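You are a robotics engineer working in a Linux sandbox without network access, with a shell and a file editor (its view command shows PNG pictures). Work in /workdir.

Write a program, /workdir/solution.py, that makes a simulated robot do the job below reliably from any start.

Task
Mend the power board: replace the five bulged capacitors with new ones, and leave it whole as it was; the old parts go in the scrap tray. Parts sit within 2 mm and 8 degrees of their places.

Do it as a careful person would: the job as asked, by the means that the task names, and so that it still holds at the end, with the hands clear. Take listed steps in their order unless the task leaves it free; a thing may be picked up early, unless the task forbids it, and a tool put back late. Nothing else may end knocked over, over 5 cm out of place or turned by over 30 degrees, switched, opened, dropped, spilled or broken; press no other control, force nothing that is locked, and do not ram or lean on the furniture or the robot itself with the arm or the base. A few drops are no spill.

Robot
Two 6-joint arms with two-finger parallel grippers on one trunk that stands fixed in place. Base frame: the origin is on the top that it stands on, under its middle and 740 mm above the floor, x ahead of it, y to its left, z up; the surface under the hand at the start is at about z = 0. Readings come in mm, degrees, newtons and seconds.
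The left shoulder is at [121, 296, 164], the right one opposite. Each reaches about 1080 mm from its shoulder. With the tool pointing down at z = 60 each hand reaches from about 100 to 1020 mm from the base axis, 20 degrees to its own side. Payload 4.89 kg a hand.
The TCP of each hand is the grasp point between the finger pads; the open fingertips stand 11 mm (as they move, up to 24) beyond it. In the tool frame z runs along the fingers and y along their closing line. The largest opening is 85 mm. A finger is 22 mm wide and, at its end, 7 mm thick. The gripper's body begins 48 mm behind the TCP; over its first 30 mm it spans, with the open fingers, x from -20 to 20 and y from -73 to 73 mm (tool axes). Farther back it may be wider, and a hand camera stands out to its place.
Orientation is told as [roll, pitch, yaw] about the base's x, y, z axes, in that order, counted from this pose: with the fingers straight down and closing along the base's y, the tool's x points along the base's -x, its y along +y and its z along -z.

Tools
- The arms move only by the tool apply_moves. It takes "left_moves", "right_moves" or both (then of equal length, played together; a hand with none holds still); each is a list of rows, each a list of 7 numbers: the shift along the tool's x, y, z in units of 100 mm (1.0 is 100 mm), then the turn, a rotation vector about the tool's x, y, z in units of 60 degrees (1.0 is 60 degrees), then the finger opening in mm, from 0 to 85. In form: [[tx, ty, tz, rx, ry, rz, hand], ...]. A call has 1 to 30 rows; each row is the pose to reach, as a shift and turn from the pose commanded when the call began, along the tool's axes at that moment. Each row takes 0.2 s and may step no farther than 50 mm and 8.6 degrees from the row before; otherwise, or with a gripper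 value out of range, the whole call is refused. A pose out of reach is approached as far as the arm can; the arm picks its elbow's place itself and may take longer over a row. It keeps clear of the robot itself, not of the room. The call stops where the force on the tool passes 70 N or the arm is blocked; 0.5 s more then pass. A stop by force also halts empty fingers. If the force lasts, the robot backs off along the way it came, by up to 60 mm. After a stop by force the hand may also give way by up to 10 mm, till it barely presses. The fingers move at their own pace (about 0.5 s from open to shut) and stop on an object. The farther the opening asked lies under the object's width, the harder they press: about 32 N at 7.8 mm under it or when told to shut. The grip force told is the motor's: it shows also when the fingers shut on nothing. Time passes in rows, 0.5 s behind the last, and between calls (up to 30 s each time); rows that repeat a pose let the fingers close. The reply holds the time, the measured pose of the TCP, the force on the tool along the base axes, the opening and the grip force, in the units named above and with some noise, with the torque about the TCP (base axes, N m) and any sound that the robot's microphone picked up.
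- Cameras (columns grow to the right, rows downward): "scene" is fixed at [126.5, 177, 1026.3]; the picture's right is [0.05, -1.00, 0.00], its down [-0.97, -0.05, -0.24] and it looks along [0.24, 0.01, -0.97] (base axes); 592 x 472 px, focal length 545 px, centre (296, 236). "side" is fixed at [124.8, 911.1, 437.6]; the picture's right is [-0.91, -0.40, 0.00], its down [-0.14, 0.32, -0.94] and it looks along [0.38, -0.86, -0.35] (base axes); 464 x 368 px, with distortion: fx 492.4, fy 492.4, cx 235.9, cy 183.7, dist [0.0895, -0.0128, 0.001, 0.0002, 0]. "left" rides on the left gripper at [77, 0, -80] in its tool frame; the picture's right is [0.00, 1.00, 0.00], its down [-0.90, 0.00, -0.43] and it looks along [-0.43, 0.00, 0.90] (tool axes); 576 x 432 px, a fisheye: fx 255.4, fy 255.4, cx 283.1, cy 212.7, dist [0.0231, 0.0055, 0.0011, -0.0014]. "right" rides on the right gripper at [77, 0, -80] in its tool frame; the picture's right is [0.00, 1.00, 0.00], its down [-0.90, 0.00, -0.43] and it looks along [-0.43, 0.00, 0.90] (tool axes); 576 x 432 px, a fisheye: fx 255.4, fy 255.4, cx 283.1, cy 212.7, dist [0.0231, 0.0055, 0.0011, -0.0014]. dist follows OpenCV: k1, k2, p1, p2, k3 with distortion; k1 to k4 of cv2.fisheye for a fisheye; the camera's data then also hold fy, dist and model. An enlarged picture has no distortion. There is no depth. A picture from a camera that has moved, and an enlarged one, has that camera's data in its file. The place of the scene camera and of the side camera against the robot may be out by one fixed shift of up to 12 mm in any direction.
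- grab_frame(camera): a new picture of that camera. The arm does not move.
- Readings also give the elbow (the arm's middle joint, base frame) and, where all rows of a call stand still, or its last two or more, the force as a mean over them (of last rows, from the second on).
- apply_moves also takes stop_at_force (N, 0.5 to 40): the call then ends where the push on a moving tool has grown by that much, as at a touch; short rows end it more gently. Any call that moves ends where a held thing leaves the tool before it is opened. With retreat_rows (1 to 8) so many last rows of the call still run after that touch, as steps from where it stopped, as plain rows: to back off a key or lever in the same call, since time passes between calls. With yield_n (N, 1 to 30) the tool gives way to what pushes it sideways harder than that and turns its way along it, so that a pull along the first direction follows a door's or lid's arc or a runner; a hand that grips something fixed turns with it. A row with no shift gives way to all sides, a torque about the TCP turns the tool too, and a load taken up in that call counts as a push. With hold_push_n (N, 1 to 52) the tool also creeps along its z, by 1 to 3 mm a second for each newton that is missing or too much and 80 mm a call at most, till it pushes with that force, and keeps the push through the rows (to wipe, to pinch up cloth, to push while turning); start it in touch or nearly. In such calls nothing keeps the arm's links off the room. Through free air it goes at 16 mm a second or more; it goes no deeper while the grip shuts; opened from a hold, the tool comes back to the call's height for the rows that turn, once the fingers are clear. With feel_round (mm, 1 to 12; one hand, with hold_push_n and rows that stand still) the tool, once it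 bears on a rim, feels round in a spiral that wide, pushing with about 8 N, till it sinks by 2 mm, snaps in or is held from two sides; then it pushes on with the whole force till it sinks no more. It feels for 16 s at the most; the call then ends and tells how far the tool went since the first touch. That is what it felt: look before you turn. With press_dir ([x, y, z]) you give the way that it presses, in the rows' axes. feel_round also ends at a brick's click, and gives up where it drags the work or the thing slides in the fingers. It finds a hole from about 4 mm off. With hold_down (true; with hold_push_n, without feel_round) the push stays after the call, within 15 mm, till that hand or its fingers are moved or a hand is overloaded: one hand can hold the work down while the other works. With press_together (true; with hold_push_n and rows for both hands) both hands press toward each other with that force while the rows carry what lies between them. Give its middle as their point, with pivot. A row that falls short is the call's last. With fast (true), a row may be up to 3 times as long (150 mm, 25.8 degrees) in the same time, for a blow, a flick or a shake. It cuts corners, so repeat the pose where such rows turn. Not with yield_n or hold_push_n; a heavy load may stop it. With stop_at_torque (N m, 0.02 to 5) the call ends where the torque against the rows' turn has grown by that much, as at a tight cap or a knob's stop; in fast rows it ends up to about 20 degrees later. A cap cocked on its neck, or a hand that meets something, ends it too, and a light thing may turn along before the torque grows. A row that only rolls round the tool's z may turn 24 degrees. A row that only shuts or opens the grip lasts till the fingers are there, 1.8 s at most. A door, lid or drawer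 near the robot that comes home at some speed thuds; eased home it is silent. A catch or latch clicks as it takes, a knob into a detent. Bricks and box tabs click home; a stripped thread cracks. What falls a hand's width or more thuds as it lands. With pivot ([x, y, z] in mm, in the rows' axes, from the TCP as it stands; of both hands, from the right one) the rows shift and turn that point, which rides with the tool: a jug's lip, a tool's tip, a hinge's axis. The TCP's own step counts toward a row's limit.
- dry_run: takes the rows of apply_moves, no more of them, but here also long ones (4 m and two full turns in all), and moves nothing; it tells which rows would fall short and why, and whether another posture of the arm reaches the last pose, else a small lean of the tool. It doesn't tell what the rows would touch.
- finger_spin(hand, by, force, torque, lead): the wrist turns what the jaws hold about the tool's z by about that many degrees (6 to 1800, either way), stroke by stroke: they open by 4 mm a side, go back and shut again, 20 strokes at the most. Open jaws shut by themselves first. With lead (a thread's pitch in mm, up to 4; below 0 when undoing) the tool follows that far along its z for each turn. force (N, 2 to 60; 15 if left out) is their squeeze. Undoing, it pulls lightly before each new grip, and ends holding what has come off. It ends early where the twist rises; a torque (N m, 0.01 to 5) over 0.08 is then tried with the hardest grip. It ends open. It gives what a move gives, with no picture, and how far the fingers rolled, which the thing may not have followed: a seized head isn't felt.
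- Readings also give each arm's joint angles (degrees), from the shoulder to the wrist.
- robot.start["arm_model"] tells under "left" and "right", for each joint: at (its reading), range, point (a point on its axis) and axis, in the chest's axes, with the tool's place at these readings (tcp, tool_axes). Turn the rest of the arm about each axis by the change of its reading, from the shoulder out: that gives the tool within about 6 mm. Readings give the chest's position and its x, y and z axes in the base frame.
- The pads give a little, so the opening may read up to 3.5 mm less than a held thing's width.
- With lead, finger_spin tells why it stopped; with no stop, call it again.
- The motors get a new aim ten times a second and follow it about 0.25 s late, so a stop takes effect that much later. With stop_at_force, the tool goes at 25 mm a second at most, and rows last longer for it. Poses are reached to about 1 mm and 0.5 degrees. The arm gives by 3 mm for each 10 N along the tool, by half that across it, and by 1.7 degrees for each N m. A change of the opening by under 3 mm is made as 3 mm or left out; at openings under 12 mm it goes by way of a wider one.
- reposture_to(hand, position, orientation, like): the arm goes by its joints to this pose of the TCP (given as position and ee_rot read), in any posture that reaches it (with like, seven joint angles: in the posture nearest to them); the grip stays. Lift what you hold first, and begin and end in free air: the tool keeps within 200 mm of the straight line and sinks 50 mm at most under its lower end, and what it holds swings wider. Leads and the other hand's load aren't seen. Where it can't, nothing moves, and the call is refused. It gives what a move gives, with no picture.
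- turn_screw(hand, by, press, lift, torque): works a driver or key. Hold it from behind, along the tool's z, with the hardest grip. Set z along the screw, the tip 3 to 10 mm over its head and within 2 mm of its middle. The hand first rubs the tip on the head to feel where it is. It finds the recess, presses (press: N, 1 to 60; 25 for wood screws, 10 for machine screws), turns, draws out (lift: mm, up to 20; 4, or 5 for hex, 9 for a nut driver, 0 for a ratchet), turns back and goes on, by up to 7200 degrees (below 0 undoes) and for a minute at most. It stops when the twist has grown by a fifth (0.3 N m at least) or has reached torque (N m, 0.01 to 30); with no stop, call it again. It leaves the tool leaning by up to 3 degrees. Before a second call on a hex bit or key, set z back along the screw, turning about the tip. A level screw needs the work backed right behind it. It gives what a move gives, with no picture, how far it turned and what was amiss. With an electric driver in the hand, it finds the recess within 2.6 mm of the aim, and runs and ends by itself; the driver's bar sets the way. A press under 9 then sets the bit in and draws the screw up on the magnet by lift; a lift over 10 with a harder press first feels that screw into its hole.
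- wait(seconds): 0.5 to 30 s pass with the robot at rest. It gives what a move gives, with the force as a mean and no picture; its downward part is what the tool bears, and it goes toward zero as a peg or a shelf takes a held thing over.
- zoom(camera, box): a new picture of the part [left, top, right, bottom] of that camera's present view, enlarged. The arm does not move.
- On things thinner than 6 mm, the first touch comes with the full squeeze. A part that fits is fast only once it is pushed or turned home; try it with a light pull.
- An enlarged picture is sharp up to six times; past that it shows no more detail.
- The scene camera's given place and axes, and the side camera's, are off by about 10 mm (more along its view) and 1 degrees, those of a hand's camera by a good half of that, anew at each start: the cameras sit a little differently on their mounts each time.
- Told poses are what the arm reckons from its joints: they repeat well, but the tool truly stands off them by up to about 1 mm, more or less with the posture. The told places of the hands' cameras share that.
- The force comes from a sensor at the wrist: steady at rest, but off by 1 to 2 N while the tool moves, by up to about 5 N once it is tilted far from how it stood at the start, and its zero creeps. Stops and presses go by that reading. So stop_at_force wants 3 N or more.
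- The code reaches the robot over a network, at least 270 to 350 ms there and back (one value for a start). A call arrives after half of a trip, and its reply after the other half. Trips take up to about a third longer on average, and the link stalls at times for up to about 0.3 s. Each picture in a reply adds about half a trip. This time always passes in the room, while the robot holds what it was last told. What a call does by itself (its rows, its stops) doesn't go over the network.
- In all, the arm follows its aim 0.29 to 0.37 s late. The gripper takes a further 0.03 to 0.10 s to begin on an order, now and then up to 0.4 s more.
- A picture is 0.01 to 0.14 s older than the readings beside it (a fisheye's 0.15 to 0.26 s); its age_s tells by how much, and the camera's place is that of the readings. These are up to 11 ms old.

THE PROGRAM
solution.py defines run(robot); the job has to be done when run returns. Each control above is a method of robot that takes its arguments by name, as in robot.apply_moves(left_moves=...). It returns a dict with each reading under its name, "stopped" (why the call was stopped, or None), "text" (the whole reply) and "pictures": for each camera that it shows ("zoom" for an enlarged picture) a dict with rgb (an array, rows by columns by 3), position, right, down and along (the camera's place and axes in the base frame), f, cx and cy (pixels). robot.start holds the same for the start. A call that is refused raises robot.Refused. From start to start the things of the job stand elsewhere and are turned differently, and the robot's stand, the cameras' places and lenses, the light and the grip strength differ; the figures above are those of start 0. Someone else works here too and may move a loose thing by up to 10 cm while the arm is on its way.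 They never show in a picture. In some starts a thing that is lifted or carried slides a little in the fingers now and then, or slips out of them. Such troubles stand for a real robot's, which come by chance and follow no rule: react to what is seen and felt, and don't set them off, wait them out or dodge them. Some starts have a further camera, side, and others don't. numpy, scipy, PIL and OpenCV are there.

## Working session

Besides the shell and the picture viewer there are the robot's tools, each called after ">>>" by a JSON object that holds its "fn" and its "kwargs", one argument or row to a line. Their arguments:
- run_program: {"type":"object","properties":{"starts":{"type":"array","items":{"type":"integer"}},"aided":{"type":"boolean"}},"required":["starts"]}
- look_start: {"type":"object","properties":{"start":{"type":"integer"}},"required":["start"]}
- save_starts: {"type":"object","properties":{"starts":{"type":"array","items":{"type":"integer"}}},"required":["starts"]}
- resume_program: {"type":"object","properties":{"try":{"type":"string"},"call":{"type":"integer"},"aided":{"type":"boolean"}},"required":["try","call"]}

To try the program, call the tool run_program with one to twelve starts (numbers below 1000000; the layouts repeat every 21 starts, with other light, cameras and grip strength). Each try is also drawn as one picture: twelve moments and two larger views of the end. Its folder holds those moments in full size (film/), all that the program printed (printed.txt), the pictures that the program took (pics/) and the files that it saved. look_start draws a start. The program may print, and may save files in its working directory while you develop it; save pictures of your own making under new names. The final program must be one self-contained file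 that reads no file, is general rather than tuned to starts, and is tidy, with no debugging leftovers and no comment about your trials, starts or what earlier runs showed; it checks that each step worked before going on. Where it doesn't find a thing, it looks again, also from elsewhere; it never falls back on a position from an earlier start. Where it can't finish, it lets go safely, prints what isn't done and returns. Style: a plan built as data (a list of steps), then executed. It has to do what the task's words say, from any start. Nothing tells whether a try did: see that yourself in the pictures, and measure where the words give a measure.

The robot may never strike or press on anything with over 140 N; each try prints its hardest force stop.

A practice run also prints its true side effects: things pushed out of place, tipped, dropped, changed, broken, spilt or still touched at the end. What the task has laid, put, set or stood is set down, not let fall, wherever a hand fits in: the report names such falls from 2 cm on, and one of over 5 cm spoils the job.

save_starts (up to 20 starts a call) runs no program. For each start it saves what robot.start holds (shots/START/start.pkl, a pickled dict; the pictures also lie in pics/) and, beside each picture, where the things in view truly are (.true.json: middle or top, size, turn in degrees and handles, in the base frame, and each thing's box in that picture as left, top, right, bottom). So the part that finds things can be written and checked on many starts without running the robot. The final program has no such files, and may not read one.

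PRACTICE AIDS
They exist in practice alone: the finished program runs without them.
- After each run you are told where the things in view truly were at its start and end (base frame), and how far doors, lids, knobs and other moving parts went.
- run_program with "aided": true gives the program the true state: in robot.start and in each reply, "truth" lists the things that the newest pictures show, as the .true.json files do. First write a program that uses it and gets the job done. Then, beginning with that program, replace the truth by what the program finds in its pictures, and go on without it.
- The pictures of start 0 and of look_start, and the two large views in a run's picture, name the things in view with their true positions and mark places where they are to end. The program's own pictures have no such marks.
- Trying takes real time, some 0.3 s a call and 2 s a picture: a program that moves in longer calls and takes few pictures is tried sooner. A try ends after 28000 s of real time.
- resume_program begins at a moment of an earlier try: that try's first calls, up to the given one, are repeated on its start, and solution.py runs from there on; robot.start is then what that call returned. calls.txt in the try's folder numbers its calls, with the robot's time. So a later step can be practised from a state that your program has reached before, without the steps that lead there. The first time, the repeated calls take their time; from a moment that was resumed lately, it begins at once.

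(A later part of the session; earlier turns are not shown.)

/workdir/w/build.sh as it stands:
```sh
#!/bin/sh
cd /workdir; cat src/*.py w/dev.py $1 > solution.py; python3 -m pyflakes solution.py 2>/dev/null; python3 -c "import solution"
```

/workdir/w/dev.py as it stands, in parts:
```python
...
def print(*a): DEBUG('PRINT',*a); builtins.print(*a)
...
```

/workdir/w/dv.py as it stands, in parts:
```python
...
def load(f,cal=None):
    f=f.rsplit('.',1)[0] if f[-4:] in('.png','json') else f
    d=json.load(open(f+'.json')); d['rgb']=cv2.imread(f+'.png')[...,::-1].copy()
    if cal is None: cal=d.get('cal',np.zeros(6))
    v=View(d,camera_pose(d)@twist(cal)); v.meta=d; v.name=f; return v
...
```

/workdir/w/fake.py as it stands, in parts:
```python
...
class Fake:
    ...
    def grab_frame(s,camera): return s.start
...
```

```bash
cd /workdir && cut -c1-190 runs/011_start9/log.txt | grep -v settle | head -150
```

```text
[    0 c0 p-1] STEP make room
[    2 c3 p-1] STEP find the board
[   32 c18 p4] adjust [350.91  35.47   0.    -0.05  -0.05 -90.26] [-2.53 -2.91 15.61  0.02  0.42  0.24] [7, 6, 9, 10]
[   32 c18 p4] STEP find the holders
[   38 c22 p6] holders [[-175.4  -25.7] [-175.    54. ] [-247.7  -60.4] [-249.7    4.3] [-249.8   68.9]]
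[   38 c22 p6] STEP find the new parts
[   43 c25 p7] spots [[ 251. -169.   15.] [ 348. -113.   15.] [ 453.  142.   15.] [ 189.  189.   15.] [ 308.  299.   15.] [ 181.  316.   15.] [ 225.  320.   15.]]
[   55 c34 p10] found [] []
[   62 c42 p12]   stopped: stopped in row 7 (right hand): the arm was blocked; the commanded pose is now the measured
[   65 c42 p12] PRINT find the new parts: the arm was held up on its way
[   65 c43 p12]   stopped: stopped in row 3 (right hand): the arm was blocked (forearm on something outside); the com
[   68 c43 p12] STEP find the new parts
[   71 c46 p13] spots [[ 250. -213.   15.] [ 304. -113.   15.] [ 396. -113.   15.] [ 453.  142.   15.] [ 308.  300.   15.] [ 181.  317.   15.] [ 225.  321.   15.]]
[   82 c55 p16] found <new large [449.9 142.   18.4] tilt 90.3 hd 172 sc 0.91> [(0.91, 'l')]
[   95 c64 p19] found <new small [308.3 297.5  21.7] tilt 90.5 hd -180 sc 0.93> [(0.93, 's')]
[  109 c73 p22] found <new large [176.9 320.1  14.4] tilt 89.8 hd -149 sc 0.87> <new small [220.7 321.5  14.9] tilt 90.7 hd 52 sc 0.90> [(0.87, 'l'), (0.9, 's')]
[  123 c82 p25] found [] []
[  135 c91 p28] found [] []
[  138 c96 p29]   stopped: stopped in row 5 (right hand): the arm was blocked (forearm on something outside); the com
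[  141 c96 p29] PRINT find the new parts: the arm was held up on its way
[  141 c97 p29]   stopped: stopped in row 3 (right hand): the arm was blocked (forearm on something outside); the com
[  144 c97 p29] STEP find the new parts
[  147 c100 p30] spots [[ 250. -198.   15.] [ 344. -113.   15.] [ 190.  190.   15.]]
[  158 c109 p33] found <new small [188.2 196.4  10.8] tilt 90.3 hd 162 sc 0.90> [(0.9, 's')]
[  158 c109 p33] STEP put the old C5 in the tray
[  158 c110 p33] take <old small [312.5 -48.3  33.1] tilt 0.1 hd 86 sc 0.00> cost 3.99 opening 34.00 slant 34.94 lean 35.00 roll 0.00 refused 0
[  166 c112 p34] confirm <old small [313.1 -48.   32.8] tilt 0.2 hd 72 sc 0.82> [ 0.59  0.36 -0.33] 0.14
[  171 c114 p34] grip 21.50 22.00 44.20 [-1.7, 3.8, 0.2]
[  171 c115 p34]    heard: pop
[  173 c115 p34] pulled heard: pop [-2.3, -0.4, -1.0]
[  177 c119 p35] tray [221.49   1.72  -0.    -0.     0.   179.92] 0
[  177 c120 p35] set_down <old small [ 351.8 -162.    23.1] tilt 73.1 hd 90 sc 0.82> cost 10.73 body 15.01 fingers 5.93 slant 38.50
[  182 c122 p36] held <old small [-1.4 -0.1 20.5] tilt 145.4 hd 180 sc 0.86> [-0.96 -0.14  0.24] 0.03 [0.86 0.76]
[  186 c124 p36] down [-0.04 -0.29 -1.12] [1.1, -0.2, 1.6]
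[  190 c126 p36] STEP put the old C4 in the tray
[  190 c127 p36] take <old small [342.7  -2.5  33. ] tilt 0.1 hd 86 sc 0.00> cost 4.37 opening 34.00 slant 34.95 lean 35.00 roll -0.00 refused 0
[  196 c129 p37] confirm <old small [343.3  -2.1  32.7] tilt 0.3 hd 5 sc 0.83> [ 0.57  0.4  -0.36] 0.28
[  200 c131 p37] grip 21.50 22.00 43.90 [-4.2, 1.9, 1.7]
[  200 c132 p37]    heard: pop
[  202 c132 p37] pulled heard: pop [-2.7, -0.5, -0.6]
[  207 c136 p38] tray [221.65   0.28  -0.    -0.     0.    -0.39] 772
[  207 c137 p38] set_down <old small [ 398.3 -174.7   22.8] tilt 73.3 hd 30 sc 0.83> cost 10.38 body 10.12 fingers 5.43 slant 38.50
[  212 c139 p39] held <old small [-1.3 -0.3 20.7] tilt 145.1 hd -180 sc 0.75> [-0.85 -0.3   0.72] 0.12 [0.75 0.79]
[  216 c141 p39] down [-0.03  0.12 -1.38] [1.6, -1.0, 0.2]
[  220 c143 p39] STEP put the old C3 in the tray
[  220 c144 p39] take <old small [390.7  -2.7  33. ] tilt 0.1 hd 86 sc 0.00> cost 4.36 opening 34.00 slant 34.94 lean 35.00 roll 0.00 refused 0
[  226 c146 p40] confirm <old small [390.9  -2.1  32.7] tilt 0.4 hd 71 sc 0.76> [ 0.17  0.61 -0.38] 0.31
[  230 c148 p40] grip 21.50 22.00 43.40 [-4.3, -0.5, 1.3]
[  230 c149 p40]    heard: pop
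[  232 c149 p40] pulled heard: pop [-2.7, -0.8, -1.0]
[  237 c153 p41] tray [222.4    1.13  -0.     0.     0.   179.82] 1240
[  237 c154 p41] set_down <old small [ 303.2 -162.6   23. ] tilt 73.8 hd 90 sc 0.76> cost 10.61 body 9.97 fingers 5.87 slant 38.50
[  242 c156 p42] held <old small [-1.4 -0.1 20.1] tilt 144.8 hd 179 sc 0.75> [-0.81 -0.11 -0.09] 0.04 [0.75 0.77]
[  246 c158 p42] down [ 0.38  0.04 -1.12] [1.9, -0.2, 3.4]
[  250 c160 p42] STEP put the old C2 in the tray
[  250 c161 p42] take <old large [323.   57.6  38. ] tilt 0.1 hd 86 sc 0.00> cost 3.96 opening 42.00 slant 34.94 lean 35.00 roll 0.00 refused 0
[  254 c163 p43] confirm <old large [323.2  57.6  37.7] tilt 0.3 hd 77 sc 0.88> [ 0.16  0.   -0.27] 0.28
[  259 c165 p43] grip 29.60 30.00 44.10 [-4.5, -2.2, 2.8]
[  259 c166 p43]    heard: pop
[  261 c166 p43] pulled heard: pop [-1.6, -0.6, -1.4]
[  265 c170 p44] tray [221.88   0.52   0.    -0.     0.    -0.15] 1904
[  265 c171 p44] set_down <old large [ 314.3 -210.1   28.2] tilt 73.6 hd -30 sc 0.88> cost 12.65 body 10.43 fingers 10.04 slant 38.50
[  272 c173 p45] held <old large [-0.7 -0.2 21.1] tilt 147.2 hd 179 sc 0.79> [-1.03 -0.24  0.11] 2.29 [0.6  0.79]
[  277 c175 p45] down [ 0.06  0.33 -1.56] [0.2, -1.2, -0.5]
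[  280 c177 p45] STEP put the old C1 in the tray
[  280 c178 p45] take <old large [383.   57.4  38. ] tilt 0.1 hd 86 sc 0.00> cost 4.16 opening 42.00 slant 34.97 lean 35.00 roll -0.00 refused 0
[  286 c180 p46] confirm <old large [383.4  57.7  38. ] tilt 0.2 hd 26 sc 0.93> [ 0.39  0.32 -0.02] 0.19
[  291 c182 p46] grip 29.60 30.00 43.90 [-3.9, 2.5, 1.9]
[  291 c183 p46]    heard: pop
[  293 c183 p46] pulled heard: pop [-2.7, 0.4, 0.0]
[  298 c187 p47] tray [221.85   1.87   0.     0.    -0.   179.92] 3436
[  298 c188 p47] set_down <old large [ 363.6 -210.5   28.3] tilt 73.6 hd -60 sc 0.93> cost 15.81 body 11.93 fingers 5.16 slant 38.50
[  303 c190 p48] held <old large [ 0.4 -0.3 20.1] tilt 148.3 hd 180 sc 0.77> [ 0.04 -0.33  0.01] 3.46 [0.46 0.77]
[  308 c192 p48] down [-0.13  0.14 -1.76] [-1.7, -1.2, -0.9]
[  311 c194 p48] STEP fit a new C1
[  311 c195 p48] take <new large [449.9 142.   19. ] tilt 90.3 hd 172 sc 0.91> cost 55.96 opening 42.00 slant 0.29 lean 90.00 roll -0.00 refused 0
[  317 c197 p49] confirm <new large [447.5 140.2  18.9] tilt 90.3 hd 172 sc 0.03> [-2.44 -1.84 -0.08] 0.22
[  317 c197 p49] PRINT fit a new C1: a part is not where it was
[  319 c198 p49] STEP fit a new C1
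[  322 c201 p50] spots [[ 450. -202.   15.] [ 423. -117.   15.] [ 343. -113.   15.] [ 456.  219.   15.]]
[  332 c210 p53] found [] []
[  343 c219 p56] found [] []
[  354 c228 p59] found [] []
[  366 c237 p62] found <new large [453.7 215.2  18.8] tilt 90.1 hd -105 sc 0.90> [(0.9, 'l')]
[  366 c238 p62] take <new large [453.7 215.2  18.9] tilt 90.1 hd -105 sc 0.90> cost 47.65 opening 42.00 slant 36.33 lean 55.00 roll 0.17 refused 0
[  375 c240 p63] confirm <new large [453.6 215.7  18.4] tilt 90.0 hd -104 sc 0.93> [-0.08  0.57 -0.43] 0.67
[  379 c242 p63] grip 29.60 30.00 44.70 [-2.1, -0.4, 0.4]
[  381 c244 p63] set_down <new large [405.7 210.2  31. ] tilt 0.1 hd 86 sc 0.93> cost 18.05 body 18.79 fingers 17.91 slant 54.80
[  386 c246 p64] held <new large [-6.4 -0.4 26.4] tilt 125.1 hd -1 sc 0.95> [-0.87 -0.38 -0.41] 0.10 [0.95 0.95]
[  391 c248 p64] down [-0.33  0.01 -0.82] [-1.0, -0.2, 4.6]
[  394 c251 p65] confirm <new large [407.1 209.3  30.6] tilt 0.0 hd -154 sc 0.97> [ 1.75 -0.79  0.35] 0.30
[  394 c252 p65] take <new large [407.1 209.3  30.6] tilt 0.0 hd -154 sc 0.97> cost 2.26 opening 42.00 slant 0.04 lean 0.00 roll -0.00 refused 0
[  401 c254 p66] confirm <new large [406.5 209.3  30.5] tilt 0.4 hd 170 sc 0.98> [-0.63 -0.04 -0.1 ] 0.36
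[  406 c256 p66] grip 29.30 30.00 44.00 [-0.5, 0.5, 0.8]
[  418 c260 p67] socket C1 [-0.4  0.3 -0. ] 0.90
[  418 c261 p68] held <new large [-1.7 -0.4 23.6] tilt 179.9 hd -116 sc 0.93> [-1.52 -0.44 -0.21] 0.25 [0.93 0.93]
[  421 c262 p68] hover [ 0.02 -0.13  0.4  -0.11  0.08 -0.33] [-1.3, -0.2, 0.0] [0. 0. 0.]
[  425 c266 p69] held <new large [-1.7 -0.4 23.6] tilt 179.9 hd -158 sc 0.94> [ 0.02 -0.01  0.  ] 0.09 [0.94 0.94]
[  427 c267 p69] hover [-0.06 -0.22 -0.2  -0.05  0.03 -0.4 ] [-0.4, 0.4, 0.8] [ 0.   -0.04 -0.21]
[  428 c268 p69] hover [ 0.04 -0.02 -0.2  -0.05  0.03 -0.4 ] [-0.5, 1.2, 0.6] [-0.15 -0.   -0.07]
[  430 c269 p69] hover [-0.06  0.08  0.5  -0.05  0.03 -0.4 ] [-0.8, 0.5, 0.8] [-0.16 -0.03  0.07]
[  430 c270 p69]   stopped: stopped in row 15 (right hand): the force on the tool changed by as much as was asked; the
[  434 c270 p69] press [-0.01  0.84  1.21  0.35  0.13 -0.2 ] [-0.3, 0.9, -4.8] 
[  436 c271 p69] eased [-0.01  0.96  1.51  0.15  0.13 -0.2 ] [-3.4, 0.0, -6.6] 
[  436 c271 p69] PRINT fit a new C1: the part did not snap in
[  437 c272 p69] STEP fit a new C1
[  439 c274 p70] socket C1 [-0.09  0.54 -0.  ] 0.90
[  439 c275 p71] held <new large [-1.8 -0.4 23.6] tilt 179.9 hd 138 sc 0.92> [-0.05 -0.    0.  ] 0.10 [0.92 0.92]
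[  442 c276 p71] hover [ 0.54 -0.05  0.2  -0.06  0.09 -0.14] [-0.8, 0.7, 0.3] [0. 0. 0.]
[  446 c280 p72] held <new large [-1.7 -0.5 23.6] tilt 179.9 hd 139 sc 0.93> [ 0.06 -0.02 -0.03] 0.08 [0.93 0.93]
[  448 c281 p72] hover [-0.4  -0.24 -0.17 -0.01  0.03 -0.22] [-0.7, 0.3, 0.5] [-0.02 -0.33 -0.14]
[  450 c282 p72] hover [ 0.6  -0.03 -0.07 -0.01  0.03 -0.22] [-0.3, 0.5, 0.2] [-0.19 -0.06 -0.02]
[  451 c283 p72] hover [-0.3  -0.14 -0.17 -0.01  0.03 -0.22] [-0.9, 0.6, 0.6] [-0.22 -0.49  0.03]
[  451 c284 p72]   stopped: stopped in row 14 (right hand): the force on the tool changed by as much as was asked; the
[  451 c284 p72]    heard: snap
[  456 c284 p72] press [-0.    1.06 -0.37 -0.01  0.03 -0.22] [-0.8, 0.0, 1.2] heard: snap
[  457 c285 p72] eased [-0.    1.05 -0.37  0.19  0.03 -0.22] [-2.9, -0.8, 1.3] 
[  460 c287 p72] STEP fit a new C2
[  460 c288 p72] take <new large [176.9 320.1  15.1] tilt 89.8 hd -149 sc 0.87> cost 58.62 opening 42.00 slant 20.24 lean 110.00 roll 0.00 refused 0
[  467 c290 p73] confirm <new large [177.8 319.5  13.8] tilt 90.8 hd -149 sc 0.90> [ 0.82 -0.57 -1.29] 1.08
[  472 c292 p73] grip 29.60 30.00 43.80 [0.6, 0.3, 1.4]
[  473 c294 p73] set_down <new large [261.8 225.9  18.8] tilt 90.2 hd -150 sc 0.90> cost 2.24 body 22.72 fingers 6.33 slant 21.00
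[  477 c296 p74] held <new large [-1.4 -0.2 17.2] tilt 68.4 hd 0 sc 0.88> [ 0.09 -0.22  0.24] 0.40 [0.88 0.96]
[  482 c298 p74] down [-0.08  0.04 -0.99] [0.1, 0.1, 2.0]
[  485 c301 p75] confirm <new large [262.  224.9  17.3] tilt 91.3 hd -150 sc 0.94> [ 0.39 -1.06 -0.47] 1.22
[  485 c302 p75] take <new large [262.  224.9  17.3] tilt 91.3 hd -150 sc 0.94> cost 55.95 opening 42.00 slant 1.33 lean 90.00 roll 0.00 refused 0
[  488 c304 p76] confirm <new large [261.8 224.8  17.9] tilt 90.6 hd -150 sc 0.89> [-0.19 -0.06  0.57] 0.73
[  493 c306 p76] grip 29.30 30.00 44.00 [-0.5, 0.4, 1.0]
[  495 c308 p76] set_down <new large [261.8 225.9  18.8] tilt 90.3 hd -150 sc 0.89> cost 0.86 body 22.39 fingers 7.38 slant 1.00
[  497 c310 p77] held <new large [ 8.1 -0.4 14.8] tilt 90.9 hd 0 sc 0.95> [ 0.37 -0.37 -0.35] 0.21 [0.95 0.95]
[  502 c312 p77] down [ 0.3   0.23 -0.56] [-1.6, 0.3, 2.8]
[  505 c315 p78] confirm <new large [262.5 225.1  18.3] tilt 90.5 hd -150 sc 0.90> [ 0.53 -0.97  0.05] 0.54
[  505 c316 p78] take <new large [262.5 225.1  18.3] tilt 90.5 hd -150 sc 0.90> cost 55.10 opening 42.00 slant 0.55 lean 90.00 roll 0.00 refused 0
[  508 c318 p79] confirm <new large [262.4 225.   18.5] tilt 90.6 hd -150 sc 0.87> [-0.1  -0.02  0.18] 0.04
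[  513 c320 p79] grip 29.30 30.00 44.10 [-1.1, 0.4, 1.3]
[  514 c322 p79] set_down <new large [261.8 225.9  18.7] tilt 90.1 hd -150 sc 0.87> cost 0.62 body 22.29 fingers 8.29 slant 0.00
[  517 c324 p80] held <new large [ 8.4 -0.4 16.3] tilt 90.0 hd -0 sc 0.95> [ 0.03 -0.4   0.16] 0.11 [0.95 0.95]
[  522 c326 p80] down [ 0.05  0.06 -0.28] [-1.0, 0.5, 2.5]
[  525 c329 p81] confirm <new large [261.8 225.7  18.2] tilt 88.4 hd -150 sc 0.82> [ 0.09 -0.24 -0.2 ] 1.57
[  525 c330 p81] take <new large [261.8 225.7  18.2] tilt 88.4 hd -150 sc 0.82> cost 45.43 opening 42.00 slant 34.69 lean 55.00 roll -0.17 refused 0
[  529 c332 p82] confirm <new large [262.1 225.9  18.5] tilt 90.4 hd -150 sc 0.92> [0.27 0.17 0.23] 1.97
[  533 c334 p82] grip 29.90 30.00 44.10 [-2.6, 0.2, 1.7]
[  535 c336 p82] set_down <new large [356.3 285.2  31. ] tilt 0.1 hd 86 sc 0.92> cost 18.61 body 21.81 fingers 6.02 slant 56.86
[  541 c338 p83] held <new large [ 3.3 -0.3 18.4] tilt 122.9 hd 1 sc 0.96> [-0.15 -0.34 -0.65] 0.29 [0.96 0.96]
[  546 c340 p83] down [-0.09  0.09 -0.74] [-0.2, -2.3, -0.4]
[  549 c343 p84] confirm <new large [356.7 285.4  30.3] tilt 0.4 hd 111 sc 0.98> [0.49 0.15 0.12] 0.12
[  549 c344 p84] take <new large [356.7 285.4  30.3] tilt 0.4 hd 111 sc 0.98> cost 4.60 opening 42.00 slant 0.43 lean 0.00 roll 0.00 refused 0
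[  559 c347 p85] confirm <new large [357.3 285.9  30.2] tilt 0.5 hd 141 sc 0.96> [ 0.61  0.51 -0.09] 0.26
[  564 c349 p85] grip 29.30 30.00 43.70 [-0.9, 0.5, 1.7]
[  574 c353 p86] socket C2 [ 0.04  0.31 -0.  ] 0.89
```

```bash
cd /workdir && cut -c1-170 runs/011_start9/log.txt | grep -v -e settle -e hover -e "held <" | sed -n '128,260p'
```

```text
[  574 c353 p86] socket C2 [ 0.04  0.31 -0.  ] 0.89
[  587 c363 p88]   stopped: stopped in row 15 (right hand): the force on the tool changed by as much as was asked; the
[  591 c363 p88] press [ 0.09  1.12  4.81  0.44 -0.04  0.29] [-1.5, 2.3, 2.9] 
[  592 c364 p88] eased [-0.77  0.88  4.81  0.34 -0.14  0.29] [-4.1, 2.2, 2.4] 
[  592 c364 p88] PRINT fit a new C2: the part did not snap in
[  594 c365 p88] STEP fit a new C2
[  596 c367 p89] socket C2 [-0.01  0.04 -0.  ] 0.90
[  608 c377 p91]   stopped: stopped in row 14 (right hand): the force on the tool changed by as much as was asked; the
[  612 c377 p91] press [ 0.28  0.77  4.31  0.41 -0.04  0.21] [-1.2, 0.5, 2.9] 
[  614 c378 p91] eased [ 0.32  0.79  4.51  0.21 -0.15  0.21] [-3.6, -0.2, 2.6] 
[  614 c378 p91] PRINT fit a new C2: the part did not snap in
[  615 c379 p91] STEP fit a new C2
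[  617 c381 p92] socket C2 [ 0.31 -0.01 -0.  ] 0.90
[  630 c391 p94]   stopped: stopped in row 15 (right hand): the force on the tool changed by as much as was asked; the
[  634 c391 p94] press [ 0.47  0.71  4.12  0.23 -0.13  0.2 ] [-3.9, -0.5, 2.6] 
[  635 c392 p94] eased [ 0.47  0.71  4.12  0.23 -0.13  0.2 ] [-3.6, -0.6, 2.5] 
[  635 c392 p94] PRINT fit a new C2: the part did not snap in
[  637 c393 p94] STEP fit a new C2
[  638 c395 p95] socket C2 [ 0.66  0.44 -0.  ] 0.89
[  651 c405 p97]   stopped: stopped in row 15 (right hand): the force on the tool changed by as much as was asked; the
[  651 c405 p97]    heard: snap
[  655 c405 p97] press [-0.12  0.7  -0.57  0.56  0.02  0.22] [-4.2, -1.3, 1.5] heard: snap
[  657 c406 p97] eased [-0.12  0.76 -0.57  0.46  0.02  0.12] [-4.5, -1.1, 1.4] 
[  660 c408 p97] STEP fit a new C3
[  660 c409 p97] take <new small [188.2 196.4  11.1] tilt 90.3 hd 162 sc 0.90> cost 37.21 opening 34.00 slant 35.25 lean 55.00 roll 0.00 refused 0
[  666 c411 p98] confirm <new small [188.1 196.3  10.7] tilt 90.2 hd 162 sc 0.92> [-0.1  -0.12 -0.34] 0.12
[  670 c413 p98] grip 21.50 22.00 43.70 [-1.2, 1.2, 2.1]
[  672 c415 p98] set_down <new small [356.3 285.2  26. ] tilt 0.1 hd 86 sc 0.92> cost 19.89 body 19.81 fingers 4.67 slant 55.00
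[  682 c419 p99] down [-0.49  0.16 -1.06] [-0.2, -1.7, -1.2]
[  685 c422 p100] confirm <new small [356.4 285.6  25.3] tilt 0.6 hd 105 sc 0.99> [0.53 0.24 0.38] 0.24
[  685 c423 p100] take <new small [356.4 285.6  25.3] tilt 0.6 hd 105 sc 0.99> cost 4.33 opening 34.00 slant 0.57 lean 0.00 roll 0.01 refused 0
[  695 c425 p101] confirm <new small [357.2 285.9  25.3] tilt 0.6 hd 129 sc 0.93> [0.81 0.33 0.07] 0.23
[  699 c427 p101] grip 21.50 22.00 43.90 [-0.4, 0.4, 0.8]
[  707 c430 p102] socket C3 [ 1.5   0.25 -0.  ] 0.86
[  719 c440 p104]   stopped: stopped in row 14 (right hand): the force on the tool changed by as much as was asked; the
[  723 c440 p104] press [-0.56 -0.06  3.88  0.18  0.25 -0.08] [-1.3, 0.1, 3.1] 
[  725 c441 p104] eased [-0.56 -0.06  3.98  0.18  0.25 -0.08] [-1.0, 0.0, 2.7] 
[  725 c441 p104] PRINT fit a new C3: the part did not snap in
[  726 c442 p104] STEP fit a new C3
[  728 c444 p105] socket C3 [ 1.46  0.06 -0.  ] 0.86
[  740 c454 p107]   stopped: stopped in row 14 (right hand): the force on the tool changed by as much as was asked; the
[  744 c454 p107] press [-0.53 -0.33  4.26 -0.01 -0.14 -0.17] [-1.3, -0.1, 3.0] 
[  746 c455 p107] eased [-0.53 -0.32  4.36 -0.01 -0.14 -0.17] [-1.0, -0.3, 2.5] 
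[  746 c455 p107] PRINT fit a new C3: the part did not snap in
[  747 c456 p107] STEP fit a new C3
[  749 c458 p108] socket C3 [ 1.33  0.12 -0.  ] 0.86
[  761 c468 p110]   stopped: stopped in row 15 (right hand): the force on the tool changed by as much as was asked; the
[  765 c468 p110] press [-0.58 -0.28  3.76 -0.08  0.02  0.24] [-0.5, 0.4, 3.0] 
[  767 c469 p110] eased [-0.58 -0.28  4.06 -0.08  0.02  0.24] [-0.7, 0.1, 2.5] 
[  767 c469 p110] PRINT fit a new C3: the part did not snap in
[  768 c470 p110] STEP fit a new C3
[  770 c472 p111] socket C3 [ 1.48  0.27 -0.  ] 0.86
[  782 c482 p113]   stopped: stopped in row 15 (right hand): the force on the tool changed by as much as was asked; the
[  782 c482 p113]    heard: snap
[  786 c482 p113] press [-0.25  0.06 -0.57 -0.12 -0.22  0.2 ] [-0.2, 1.1, 2.4] heard: snap
[  788 c483 p113] eased [-0.25  0.06 -0.57 -0.12 -0.22  0.2 ] [-0.6, 0.8, 1.7] 
[  791 c485 p113] STEP fit a new C4
[  791 c486 p113] take <new small [308.3 297.5  22.1] tilt 90.5 hd -180 sc 0.93> cost 37.15 opening 34.00 slant 35.48 lean 55.00 roll 0.00 refused 0
[  796 c488 p114] confirm <new small [308.5 297.6  21.6] tilt 90.3 hd -179 sc 0.95> [ 0.27  0.06 -0.5 ] 0.28
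[  800 c490 p114] grip 21.50 22.00 43.60 [-2.3, 0.9, 1.8]
[  802 c492 p114] set_down <new small [291.7 283.5  26. ] tilt 0.1 hd 86 sc 0.95> cost 17.67 body 16.58 fingers 4.75 slant 54.71
[  809 c496 p115]   stopped: stopped in row 6 (right hand): the force on the tool changed by as much as was asked; the 
[  811 c496 p115] down [ 0.36 -0.18  4.83] [-0.8, -1.7, -0.8]
[  812 c498 p115]   stopped: stopped in row 6 (right hand): the force on the tool changed by as much as was asked; the 
[  814 c498 p115] down [ 1.76 -1.68  4.73] [-0.9, -1.9, -0.2]
[  818 c500 p115] down [-2.04  1.92 -0.77] [-1.0, -2.4, 0.9]
[  821 c503 p116] confirm <new small [290.2 285.4  25.6] tilt 0.3 hd 92 sc 0.99> [ 0.53 -0.03  0.41] 0.17
[  821 c504 p116] take <new small [290.2 285.4  25.6] tilt 0.3 hd 92 sc 0.99> cost 1.56 opening 34.00 slant 0.35 lean 0.00 roll -0.00 refused 0
[  826 c506 p117] confirm <new small [290.4 285.4  25.7] tilt 0.2 hd -24 sc 0.95> [ 0.22 -0.02  0.08] 0.44
[  830 c508 p117] grip 21.50 22.00 43.50 [-0.9, 0.7, 0.5]
[  836 c511 p118] socket C4 [ 1.25  0.21 -0.  ] 0.87
[  848 c521 p120]   stopped: stopped in row 15 (right hand): the force on the tool changed by as much as was asked; the
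[  852 c521 p120] press [-0.63  0.09  3.68 -0.2  -0.04 -0.12] [-0.9, 0.3, 2.0] 
[  854 c522 p120] eased [-0.63  0.09  3.68 -0.2  -0.04 -0.12] [-0.9, 0.6, 1.3] 
[  854 c522 p120] PRINT fit a new C4: the part did not snap in
[  856 c523 p120] STEP fit a new C4
[  857 c525 p121] socket C4 [ 1.54  0.19 -0.  ] 0.87
[  870 c535 p123]   stopped: stopped in row 14 (right hand): the force on the tool changed by as much as was asked; the
[  873 c535 p123] press [-0.42 -0.13  3.93 -0.08 -0.15 -0.13] [-1.5, 0.4, 3.0] 
[  875 c536 p123] eased [-0.45 -0.13  4.03 -0.08 -0.05 -0.13] [-1.3, 0.3, 2.7] 
[  875 c536 p123] PRINT fit a new C4: the part did not snap in
[  876 c537 p123] STEP fit a new C4
[  878 c539 p124] socket C4 [ 1.51  0.01 -0.  ] 0.87
[  890 c549 p126]   stopped: stopped in row 15 (right hand): the force on the tool changed by as much as was asked; the
[  890 c549 p126]    heard: snap
[  895 c549 p126] press [-0.49 -0.34  0.52 -0.13 -0.06 -0.19] [0.0, 1.4, -6.4] heard: snap
[  896 c550 p126] eased [-0.19 -0.11  1.23 -0.03 -0.06 -0.19] [-0.8, 0.6, -6.2] 
[  900 c552 p126] STEP fit a new C5
[  900 c553 p126] take <new small [220.7 321.5  14.9] tilt 90.7 hd 52 sc 0.90> cost 55.73 opening 34.00 slant 0.65 lean 90.00 roll 0.00 refused 0
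[  904 c555 p127] confirm <new small [221.8 321.4  14.9] tilt 90.6 hd 52 sc 0.86> [ 1.04 -0.17  0.01] 0.14
[  909 c557 p127] grip 21.50 22.00 44.10 [-0.6, 0.5, 0.9]
[  911 c559 p127] set_down <new small [242.2 326.   14.6] tilt 90.0 hd 60 sc 0.86> cost 4.83 body 16.22 fingers 3.02 slant 0.00
[  918 c563 p128] down [-0.12 -0.4   0.04] [-0.3, 0.4, 3.2]
[  921 c566 p129] confirm <new small [242.7 325.5  14.6] tilt 89.6 hd 60 sc 0.88> [ 0.63 -0.12 -0.07] 0.27
[  921 c567 p129] take <new small [242.7 325.5  14.6] tilt 89.6 hd 60 sc 0.88> cost 55.63 opening 34.00 slant 0.40 lean 90.00 roll 0.00 refused 0
[  924 c569 p130] confirm <new small [242.7 325.4  14.6] tilt 89.3 hd 60 sc 0.88> [-0.08 -0.06 -0.06] 0.36
[  928 c571 p130] grip 21.50 22.00 44.10 [-0.6, 0.4, 1.1]
[  930 c573 p130] set_down <new small [242.2 326.   14.5] tilt 89.8 hd 60 sc 0.88> cost 4.33 body 17.18 fingers 3.19 slant 0.00
[  937 c577 p131] down [-0.13  0.5  -0.08] [-0.9, -0.4, 3.4]
[  940 c580 p132] confirm <new small [242.2 326.1  14.3] tilt 89.6 hd 60 sc 0.85> [ 0.15 -0.43 -0.01] 0.38
[  940 c581 p132] take <new small [242.2 326.1  14.3] tilt 89.6 hd 60 sc 0.85> cost 56.72 opening 34.00 slant 0.42 lean 90.00 roll 0.00 refused 0
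[  943 c583 p133] confirm <new small [242.  326.   14.5] tilt 89.2 hd 60 sc 0.85> [-0.29 -0.06  0.14] 0.50
[  948 c585 p133] grip 21.50 22.00 43.80 [-0.8, 0.0, 0.5]
[  949 c587 p133] set_down <new small [242.2 326.   14.6] tilt 89.4 hd 59 sc 0.85> cost 3.78 body 17.61 fingers 3.68 slant 0.00
[  956 c591 p134] down [ 0.37 -0.12 -0.29] [1.3, 1.1, 3.0]
[  960 c594 p135] confirm <new small [243.3 325.2  14.2] tilt 89.1 hd 60 sc 0.80> [ 0.67 -0.64 -0.02] 0.26
[  960 c595 p135] take <new small [243.3 325.2  14.2] tilt 89.1 hd 60 sc 0.80> cost 57.09 opening 34.00 slant 19.10 lean 70.00 roll 0.00 refused 0
[  963 c597 p136] confirm <new small [243.2 324.9  14.2] tilt 89.8 hd 59 sc 0.83> [-0.13 -0.3  -0.05] 0.72
[  967 c599 p136] grip 21.50 22.00 43.60 [0.8, 0.5, 0.5]
[  969 c601 p136] set_down <new small [242.2 326.   14.4] tilt 89.9 hd 60 sc 0.83> cost 2.73 body 20.34 fingers 3.96 slant 19.00
[  976 c605 p137] down [-0.19  0.06 -0.41] [0.8, -0.1, 3.2]
[  980 c608 p138] confirm <new small [242.6 325.3  13.8] tilt 90.5 hd 59 sc 0.91> [ 0.56 -0.76 -0.16] 0.69
[  980 c609 p138] take <new small [242.6 325.3  13.8] tilt 90.5 hd 59 sc 0.91> cost 59.38 opening 34.00 slant 20.52 lean 70.00 roll 0.00 refused 0
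[  982 c611 p139] confirm <new small [242.7 325.5  13.7] tilt 91.0 hd 59 sc 0.90> [ 0.07  0.22 -0.1 ] 0.45
[  987 c613 p139] grip 21.50 22.00 43.80 [0.4, 0.5, 0.6]
[  988 c615 p139] set_down <new small [242.2 326.   14.5] tilt 89.6 hd 60 sc 0.90> cost 3.19 body 20.32 fingers 3.94 slant 19.00
[  996 c619 p140] down [ 0.05 -0.04 -0.29] [-0.2, 0.2, 3.0]
[  999 c622 p141] confirm <new small [243.  325.3  14.1] tilt 90.1 hd 60 sc 0.93> [ 0.71 -0.64 -0.09] 0.56
[  999 c623 p141] take <new small [243.  325.3  14.1] tilt 90.1 hd 60 sc 0.93> cost 57.94 opening 34.00 slant 20.07 lean 70.00 roll 0.00 refused 0
[ 1002 c625 p142] confirm <new small [243.2 325.3  14. ] tilt 90.7 hd 60 sc 0.91> [ 0.27  0.02 -0.1 ] 0.60
[ 1007 c627 p142] grip 21.50 22.00 43.40 [0.4, 0.5, 1.0]
[ 1008 c629 p142] set_down <new small [242.2 326.   14.5] tilt 90.4 hd 60 sc 0.91> cost 2.78 body 20.46 fingers 4.07 slant 20.00
[ 1016 c633 p143] down [ 0.26  0.42 -0.52] [0.4, 0.8, 3.0]
[ 1019 c636 p144] confirm <new small [242.5 325.8  13.9] tilt 91.0 hd 60 sc 0.87> [ 0.13 -0.57 -0.03] 0.68
[ 1019 c637 p144] take <new small [242.5 325.8  13.9] tilt 91.0 hd 60 sc 0.87> cost 59.23 opening 34.00 slant 21.01 lean 70.00 roll 0.00 refused 0
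[ 1021 c639 p145] confirm <new small [242.2 325.8  14. ] tilt 91.4 hd 60 sc 0.85> [-0.32  0.08  0.06] 0.63
[ 1026 c641 p145] grip 21.50 22.00 43.40 [0.6, 0.9, 0.9]
[ 1028 c643 p145] set_down <new small [242.2 326.   14.5] tilt 90.4 hd 59 sc 0.85> cost 3.07 body 20.36 fingers 3.97 slant 20.00
[ 1035 c647 p146] down [ 0.11 -0.3  -0.53] [1.0, -0.2, 3.1]
[ 1038 c650 p147] confirm <new small [242.3 325.2  13.9] tilt 90.9 hd 60 sc 0.88> [-0.05 -0.51 -0.07] 0.72
[ 1038 c651 p147] take <new small [242.3 325.2  13.9] tilt 90.9 hd 60 sc 0.88> cost 59.44 opening 34.00 slant 20.95 lean 70.00 roll 0.00 refused 0
[ 1041 c653 p148] confirm <new small [242.6 325.4  13.8] tilt 91.2 hd 60 sc 0.92> [ 0.31  0.28 -0.11] 0.30
[ 1045 c655 p148] grip 21.50 22.00 44.00 [0.6, 0.6, 1.2]
```

```bash
cd /workdir && ls runs/011_start9 | grep -v '^d[0-9]'; ls runs/011_start9/film; sed -n '40,45p;95,99p' runs/011_start9/calls.txt | cut -c1-400
```

```text
bench.json
calls.txt
film
film.png
log.txt
pics
printed.txt
solution.py
00_0s.png
01_58s.png
02_97s.png
03_158s.png
04_251s.png
05_351s.png
06_547s.png
07_714s.png
08_881s.png
09_1085s.png
10_1269s.png
11_1534s.png
40 61.8 s zoom
41 62.5 s dry_run
42 65.4 s apply_moves
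43 67.8 s apply_moves
44 68.3 s dry_run
45 71.3 s apply_moves
95 138.9 s dry_run
96 141.4 s apply_moves
97 143.7 s apply_moves
98 144.2 s dry_run
99 147.2 s apply_moves
```

```bash
cd /workdir && cut -c1-150 runs/011_start9/log.txt | grep -e settle -e hover -e press -e "socket C" | head -46; python3 -c "
import json
d=json.load(open('runs/011_start9/d069_measure_held.json'))
for t in d['truth']: print(t)
" | cut -c1-250
```

```text
[  418 c260 p67] socket C1 [-0.4  0.3 -0. ] 0.90
[  421 c262 p68] hover [ 0.02 -0.13  0.4  -0.11  0.08 -0.33] [-1.3, -0.2, 0.0] [0. 0. 0.]
[  422 c263 p68]   settle [ 0.02 -0.13  0.3  -0.11  0.08 -0.33]
[  423 c264 p68]   settle [ 0.02 -0.03  0.3  -0.11  0.08 -0.33]
[  425 c265 p68]   settle [ 0.02 -0.03  0.3  -0.11  0.08 -0.33]
[  427 c267 p69] hover [-0.06 -0.22 -0.2  -0.05  0.03 -0.4 ] [-0.4, 0.4, 0.8] [ 0.   -0.04 -0.21]
[  428 c268 p69] hover [ 0.04 -0.02 -0.2  -0.05  0.03 -0.4 ] [-0.5, 1.2, 0.6] [-0.15 -0.   -0.07]
[  430 c269 p69] hover [-0.06  0.08  0.5  -0.05  0.03 -0.4 ] [-0.8, 0.5, 0.8] [-0.16 -0.03  0.07]
[  434 c270 p69] press [-0.01  0.84  1.21  0.35  0.13 -0.2 ] [-0.3, 0.9, -4.8] 
[  439 c274 p70] socket C1 [-0.09  0.54 -0.  ] 0.90
[  442 c276 p71] hover [ 0.54 -0.05  0.2  -0.06  0.09 -0.14] [-0.8, 0.7, 0.3] [0. 0. 0.]
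[  444 c277 p71]   settle [ 0.44 -0.05  0.2  -0.06  0.09 -0.14]
[  445 c278 p71]   settle [ 0.44 -0.05  0.2  -0.06  0.09 -0.14]
[  446 c279 p71]   settle [ 0.44 -0.05  0.2  -0.06  0.09 -0.14]
[  448 c281 p72] hover [-0.4  -0.24 -0.17 -0.01  0.03 -0.22] [-0.7, 0.3, 0.5] [-0.02 -0.33 -0.14]
[  450 c282 p72] hover [ 0.6  -0.03 -0.07 -0.01  0.03 -0.22] [-0.3, 0.5, 0.2] [-0.19 -0.06 -0.02]
[  451 c283 p72] hover [-0.3  -0.14 -0.17 -0.01  0.03 -0.22] [-0.9, 0.6, 0.6] [-0.22 -0.49  0.03]
[  456 c284 p72] press [-0.    1.06 -0.37 -0.01  0.03 -0.22] [-0.8, 0.0, 1.2] heard: snap
[  574 c353 p86] socket C2 [ 0.04  0.31 -0.  ] 0.89
[  578 c355 p87] hover [-0.09 -0.31 -0.03 -0.14  0.08 -0.16] [-1.2, 0.3, -0.1] [0. 0. 0.]
[  579 c356 p87]   settle [-0.09 -0.31  0.07 -0.14  0.08 -0.16]
[  580 c357 p87]   settle [-0.09 -0.31  0.07 -0.14  0.08 -0.16]
[  582 c358 p87]   settle [-0.09 -0.31  0.07 -0.14  0.08 -0.16]
[  584 c360 p88] hover [ 0.06 -0.38 -0.19 -0.06  0.06  0.29] [-0.9, 0.5, 0.7] [-0.18  0.04 -0.05]
[  586 c361 p88] hover [-0.03 -0.58 -0.49 -0.06  0.06  0.29] [-0.9, 0.2, 0.4] [-0.43 -0.02  0.09]
[  587 c362 p88] hover [-0.24  0.62  0.41 -0.06  0.06  0.29] [-1.1, 0.6, -0.2] [-0.81 -0.01  0.43]
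[  591 c363 p88] press [ 0.09  1.12  4.81  0.44 -0.04  0.29] [-1.5, 2.3, 2.9] 
[  596 c367 p89] socket C2 [-0.01  0.04 -0.  ] 0.90
[  599 c369 p90] hover [ 0.45 -0.23  0.1  -0.08 -0.01  0.33] [-0.9, 0.8, 0.7] [0. 0. 0.]
[  600 c370 p90]   settle [ 0.35 -0.23  0.1  -0.08 -0.01  0.33]
[  602 c371 p90]   settle [ 0.35 -0.23  0.1  -0.08 -0.01  0.33]
[  603 c372 p90]   settle [ 0.35 -0.23  0.1  -0.08 -0.01  0.33]
[  605 c374 p91] hover [ 0.43 -0.43 -0.3  -0.09 -0.15  0.31] [-0.7, 0.0, 1.4] [-0.14 -0.24 -0.07]
[  607 c375 p91] hover [-0.47 -0.44  0.7  -0.09 -0.15  0.31] [-0.8, 0.5, 0.6] [-0.41 -0.5   0.14]
[  608 c376 p91] hover [-0.08  0.36 -0.3  -0.09 -0.15  0.31] [-0.6, 0.5, 0.8] [-0.68 -0.13 -0.36]
[  612 c377 p91] press [ 0.28  0.77  4.31  0.41 -0.04  0.21] [-1.2, 0.5, 2.9] 
[  617 c381 p92] socket C2 [ 0.31 -0.01 -0.  ] 0.90
[  620 c383 p93] hover [-0.04 -0.12  0.72 -0.07 -0.11  0.24] [-0.6, 1.2, 0.5] [0. 0. 0.]
[  622 c384 p93]   settle [-0.04 -0.12  0.72 -0.07 -0.11  0.24]
[  623 c385 p93]   settle [-0.04 -0.12  0.72 -0.07 -0.11  0.24]
[  624 c386 p93]   settle [-0.04 -0.12  0.72 -0.07 -0.11  0.24]
[  626 c388 p94] hover [-0.08 -0.11 -0.68 -0.07 -0.24  0.2 ] [-1.0, 0.3, 0.8] [-0.06  0.06 -0.5 ]
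[  628 c389 p94] hover [ 0.02 -0.01  0.42 -0.07 -0.24  0.2 ] [-0.2, 0.2, 0.5] [-0.11  0.18 -0.03]
[  630 c390 p94] hover [-0.18 -0.31  0.22 -0.07 -0.24  0.2 ] [-0.7, 0.2, 0.6] [-0.09  0.23 -0.33]
[  634 c391 p94] press [ 0.47  0.71  4.12  0.23 -0.13  0.2 ] [-3.9, -0.5, 2.6] 
[  638 c395 p95] socket C2 [ 0.66  0.44 -0.  ] 0.89
{'name': 'new capacitor', 'centre': [383.0, 58.0, 58.0], 'size': [29.0, 29.0, 46.0], 'yaw': -90.0, 'tilt': 0, 'foot_top_z': [35.0, 81.0]}
{'name': 'new capacitor', 'centre': [179.0, 321.0, 15.0], 'size': [29.0, 29.0, 46.0], 'yaw': -59.0, 'tilt': 90, 'foot_top_z': [-4.0, 34.0]}
{'name': 'new capacitor', 'centre': [190.0, 196.0, 11.0], 'size': [22.0, 22.0, 36.0], 'yaw': 72.0, 'tilt': 90, 'foot_top_z': [0.0, 22.0]}
{'name': 'new capacitor', 'centre': [218.0, 320.0, 15.0], 'size': [22.0, 22.0, 36.0], 'yaw': -38.0, 'tilt': 90, 'foot_top_z': [0.0, 30.0]}
{'name': 'new capacitor', 'centre': [310.0, 298.0, 22.0], 'size': [22.0, 22.0, 36.0], 'yaw': -89.0, 'tilt': 90, 'foot_top_z': [11.0, 33.0]}
{'name': 'bulged capacitor', 'centre': [363.0, -210.0, 23.0], 'size': [29.0, 29.0, 46.0], 'yaw': -150.0, 'tilt': 90, 'foot_top_z': [4.0, 42.0]}
{'name': 'bulged capacitor', 'centre': [307.0, -212.0, 23.0], 'size': [29.0, 29.0, 46.0], 'yaw': -119.0, 'tilt': 90, 'foot_top_z': [4.0, 42.0]}
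{'name': 'bulged capacitor', 'centre': [298.0, -165.0, 19.0], 'size': [22.0, 22.0, 36.0], 'yaw': 179.0, 'tilt': 90, 'foot_top_z': [5.0, 33.0]}
{'name': 'bulged capacitor', 'centre': [395.0, -176.0, 19.0], 'size': [22.0, 22.0, 36.0], 'yaw': -61.0, 'tilt': 90, 'foot_top_z': [4.0, 34.0]}
{'name': 'bulged capacitor', 'centre': [351.0, -165.0, 19.0], 'size': [22.0, 22.0, 36.0], 'yaw': 180.0, 'tilt': 90, 'foot_top_z': [8.0, 30.0]}
{'name': 'scrap', 'top': [350.0, -186.0, 8.0], 'size': [134.0, 184.0], 'yaw': -90.0}
{'name': 'power board', 'centre': [350.0, 36.0, 37.0], 'size': [240.0, 148.0, 66.0], 'yaw': -90.0, 'tilt': 0, 'foot_top_z': [4.0, 70.0]}
{'name': 'recap kit mat', 'centre': [350.0, 36.0, 6.0], 'size': [640.0, 280.0, 11.0], 'yaw': -90.0, 'tilt': 0, 'foot_top_z': [0.0, 11.0]}
{'name': 'recap leaflet', 'centre': [639.0, 60.0, 133.0], 'size': [420.0, 193.0, 265.0], 'yaw': -90.0, 'tilt': 0, 'foot_top_z': [0.0, 265.0]}
{'name': 'scrap tray', 'centre': [350.0, -186.0, 17.0], 'size': [140.0, 190.0, 25.0], 'yaw': -90.0, 'tilt': 0, 'foot_top_z': [4.0, 29.0]}
```

View /workdir/runs/011_start9/film.png

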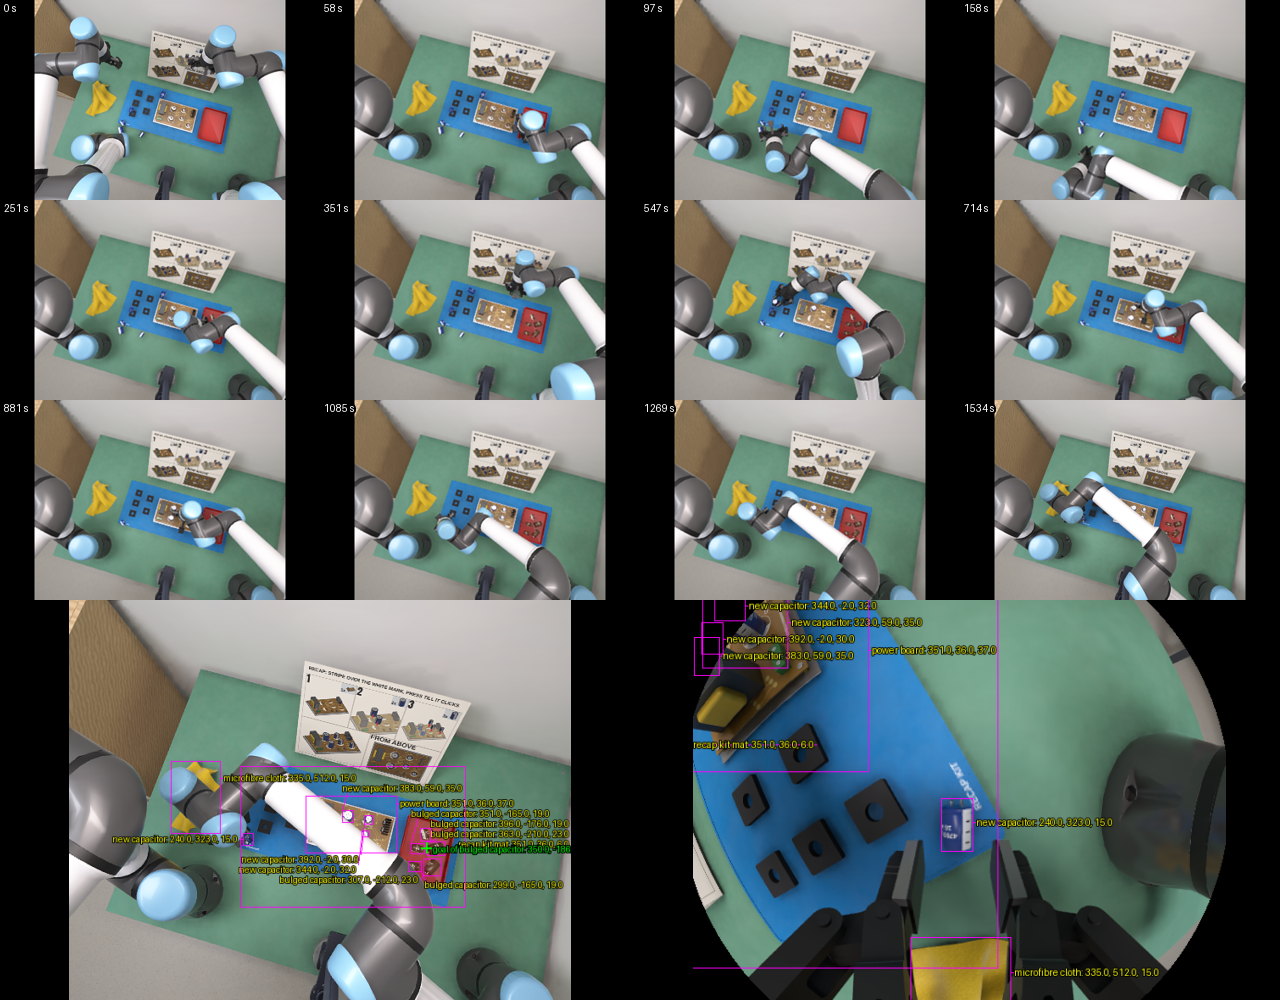

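```bash
cd /workdir && python3 - <<'E'
import json,glob,numpy as np
from scipy.spatial.transform import Rotation as R
np.set_printoptions(suppress=True,precision=2,linewidth=200)
P=[];A=[]
for f in sorted(glob.glob('runs/011_start*/d*.json')):
    T=np.array(json.load(open(f))['tool']); P.append(T[:3,3]); A.append(R.from_matrix(T[:3,:3]@np.diag([-1,1,-1.])).as_euler('xyz',degrees=True))
P=np.array(P);A=np.array(A)
print(len(P))
for k in range(3): print(np.histogram((P[:,k]+0.05)%1,10,(0,1))[0])
for k in range(3): print(np.histogram((A[:,k]+0.05)%1,10,(0,1))[0])
E
grep -n "" runs/011_start9/calls.txt | head -3; head -c 1500 runs/011_start9/printed.txt
```

```text
556
[54 59 59 61 49 31 59 58 62 64]
[51 61 61 50 55 50 45 71 54 58]
[49 68 65 45 60 43 59 53 62 52]
[132  78  66  48  31  24  30  32  44  71]
[ 78 106  57  40  33  53  47  44  51  47]
[ 91 102  75  36  34  38  38  39  41  62]
1:1 1.5 s apply_moves
2:2 3.1 s apply_moves
3:3 10.2 s apply_moves
find the new parts: the arm was held up on its way
find the new parts: the arm was held up on its way
fit a new C1: a part is not where it was
fit a new C1: the part did not snap in
fit a new C2: the part did not snap in
fit a new C2: the part did not snap in
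fit a new C2: the part did not snap in
fit a new C3: the part did not snap in
fit a new C3: the part did not snap in
fit a new C3: the part did not snap in
fit a new C4: the part did not snap in
fit a new C4: the part did not snap in
fit a new C5: the part does not come to stand
fit a new C5: the part does not come to stand
fit a new C5: the part does not come to stand
fit a new C5: the part does not come to stand
Not done: fit a new C5
END clock 1533.8 cpu 91 calls 1004 pics 223
```

```bash
cd /workdir && cat > w/p1.py <<'E'

def run(robot):
    s=robot.start
    for k in ('right_position','right_ee_rot','right_joint angles','right_elbow','left_joint angles','left_elbow','text'): builtins.print(k,s.get(k))
    for c in ('scene','right'):
        r=robot.grab_frame(camera=c); cv2.imwrite(f'x_{c}.png',r['pictures'][c]['rgb'][...,::-1])
    try:
        r=robot.grab_frame(camera='side'); cv2.imwrite(f'x_side.png',r['pictures']['side']['rgb'][...,::-1])
    except Exception as e: builtins.print(e)
E
sh w/build.sh w/p1.py
```

```text
(no output)
```

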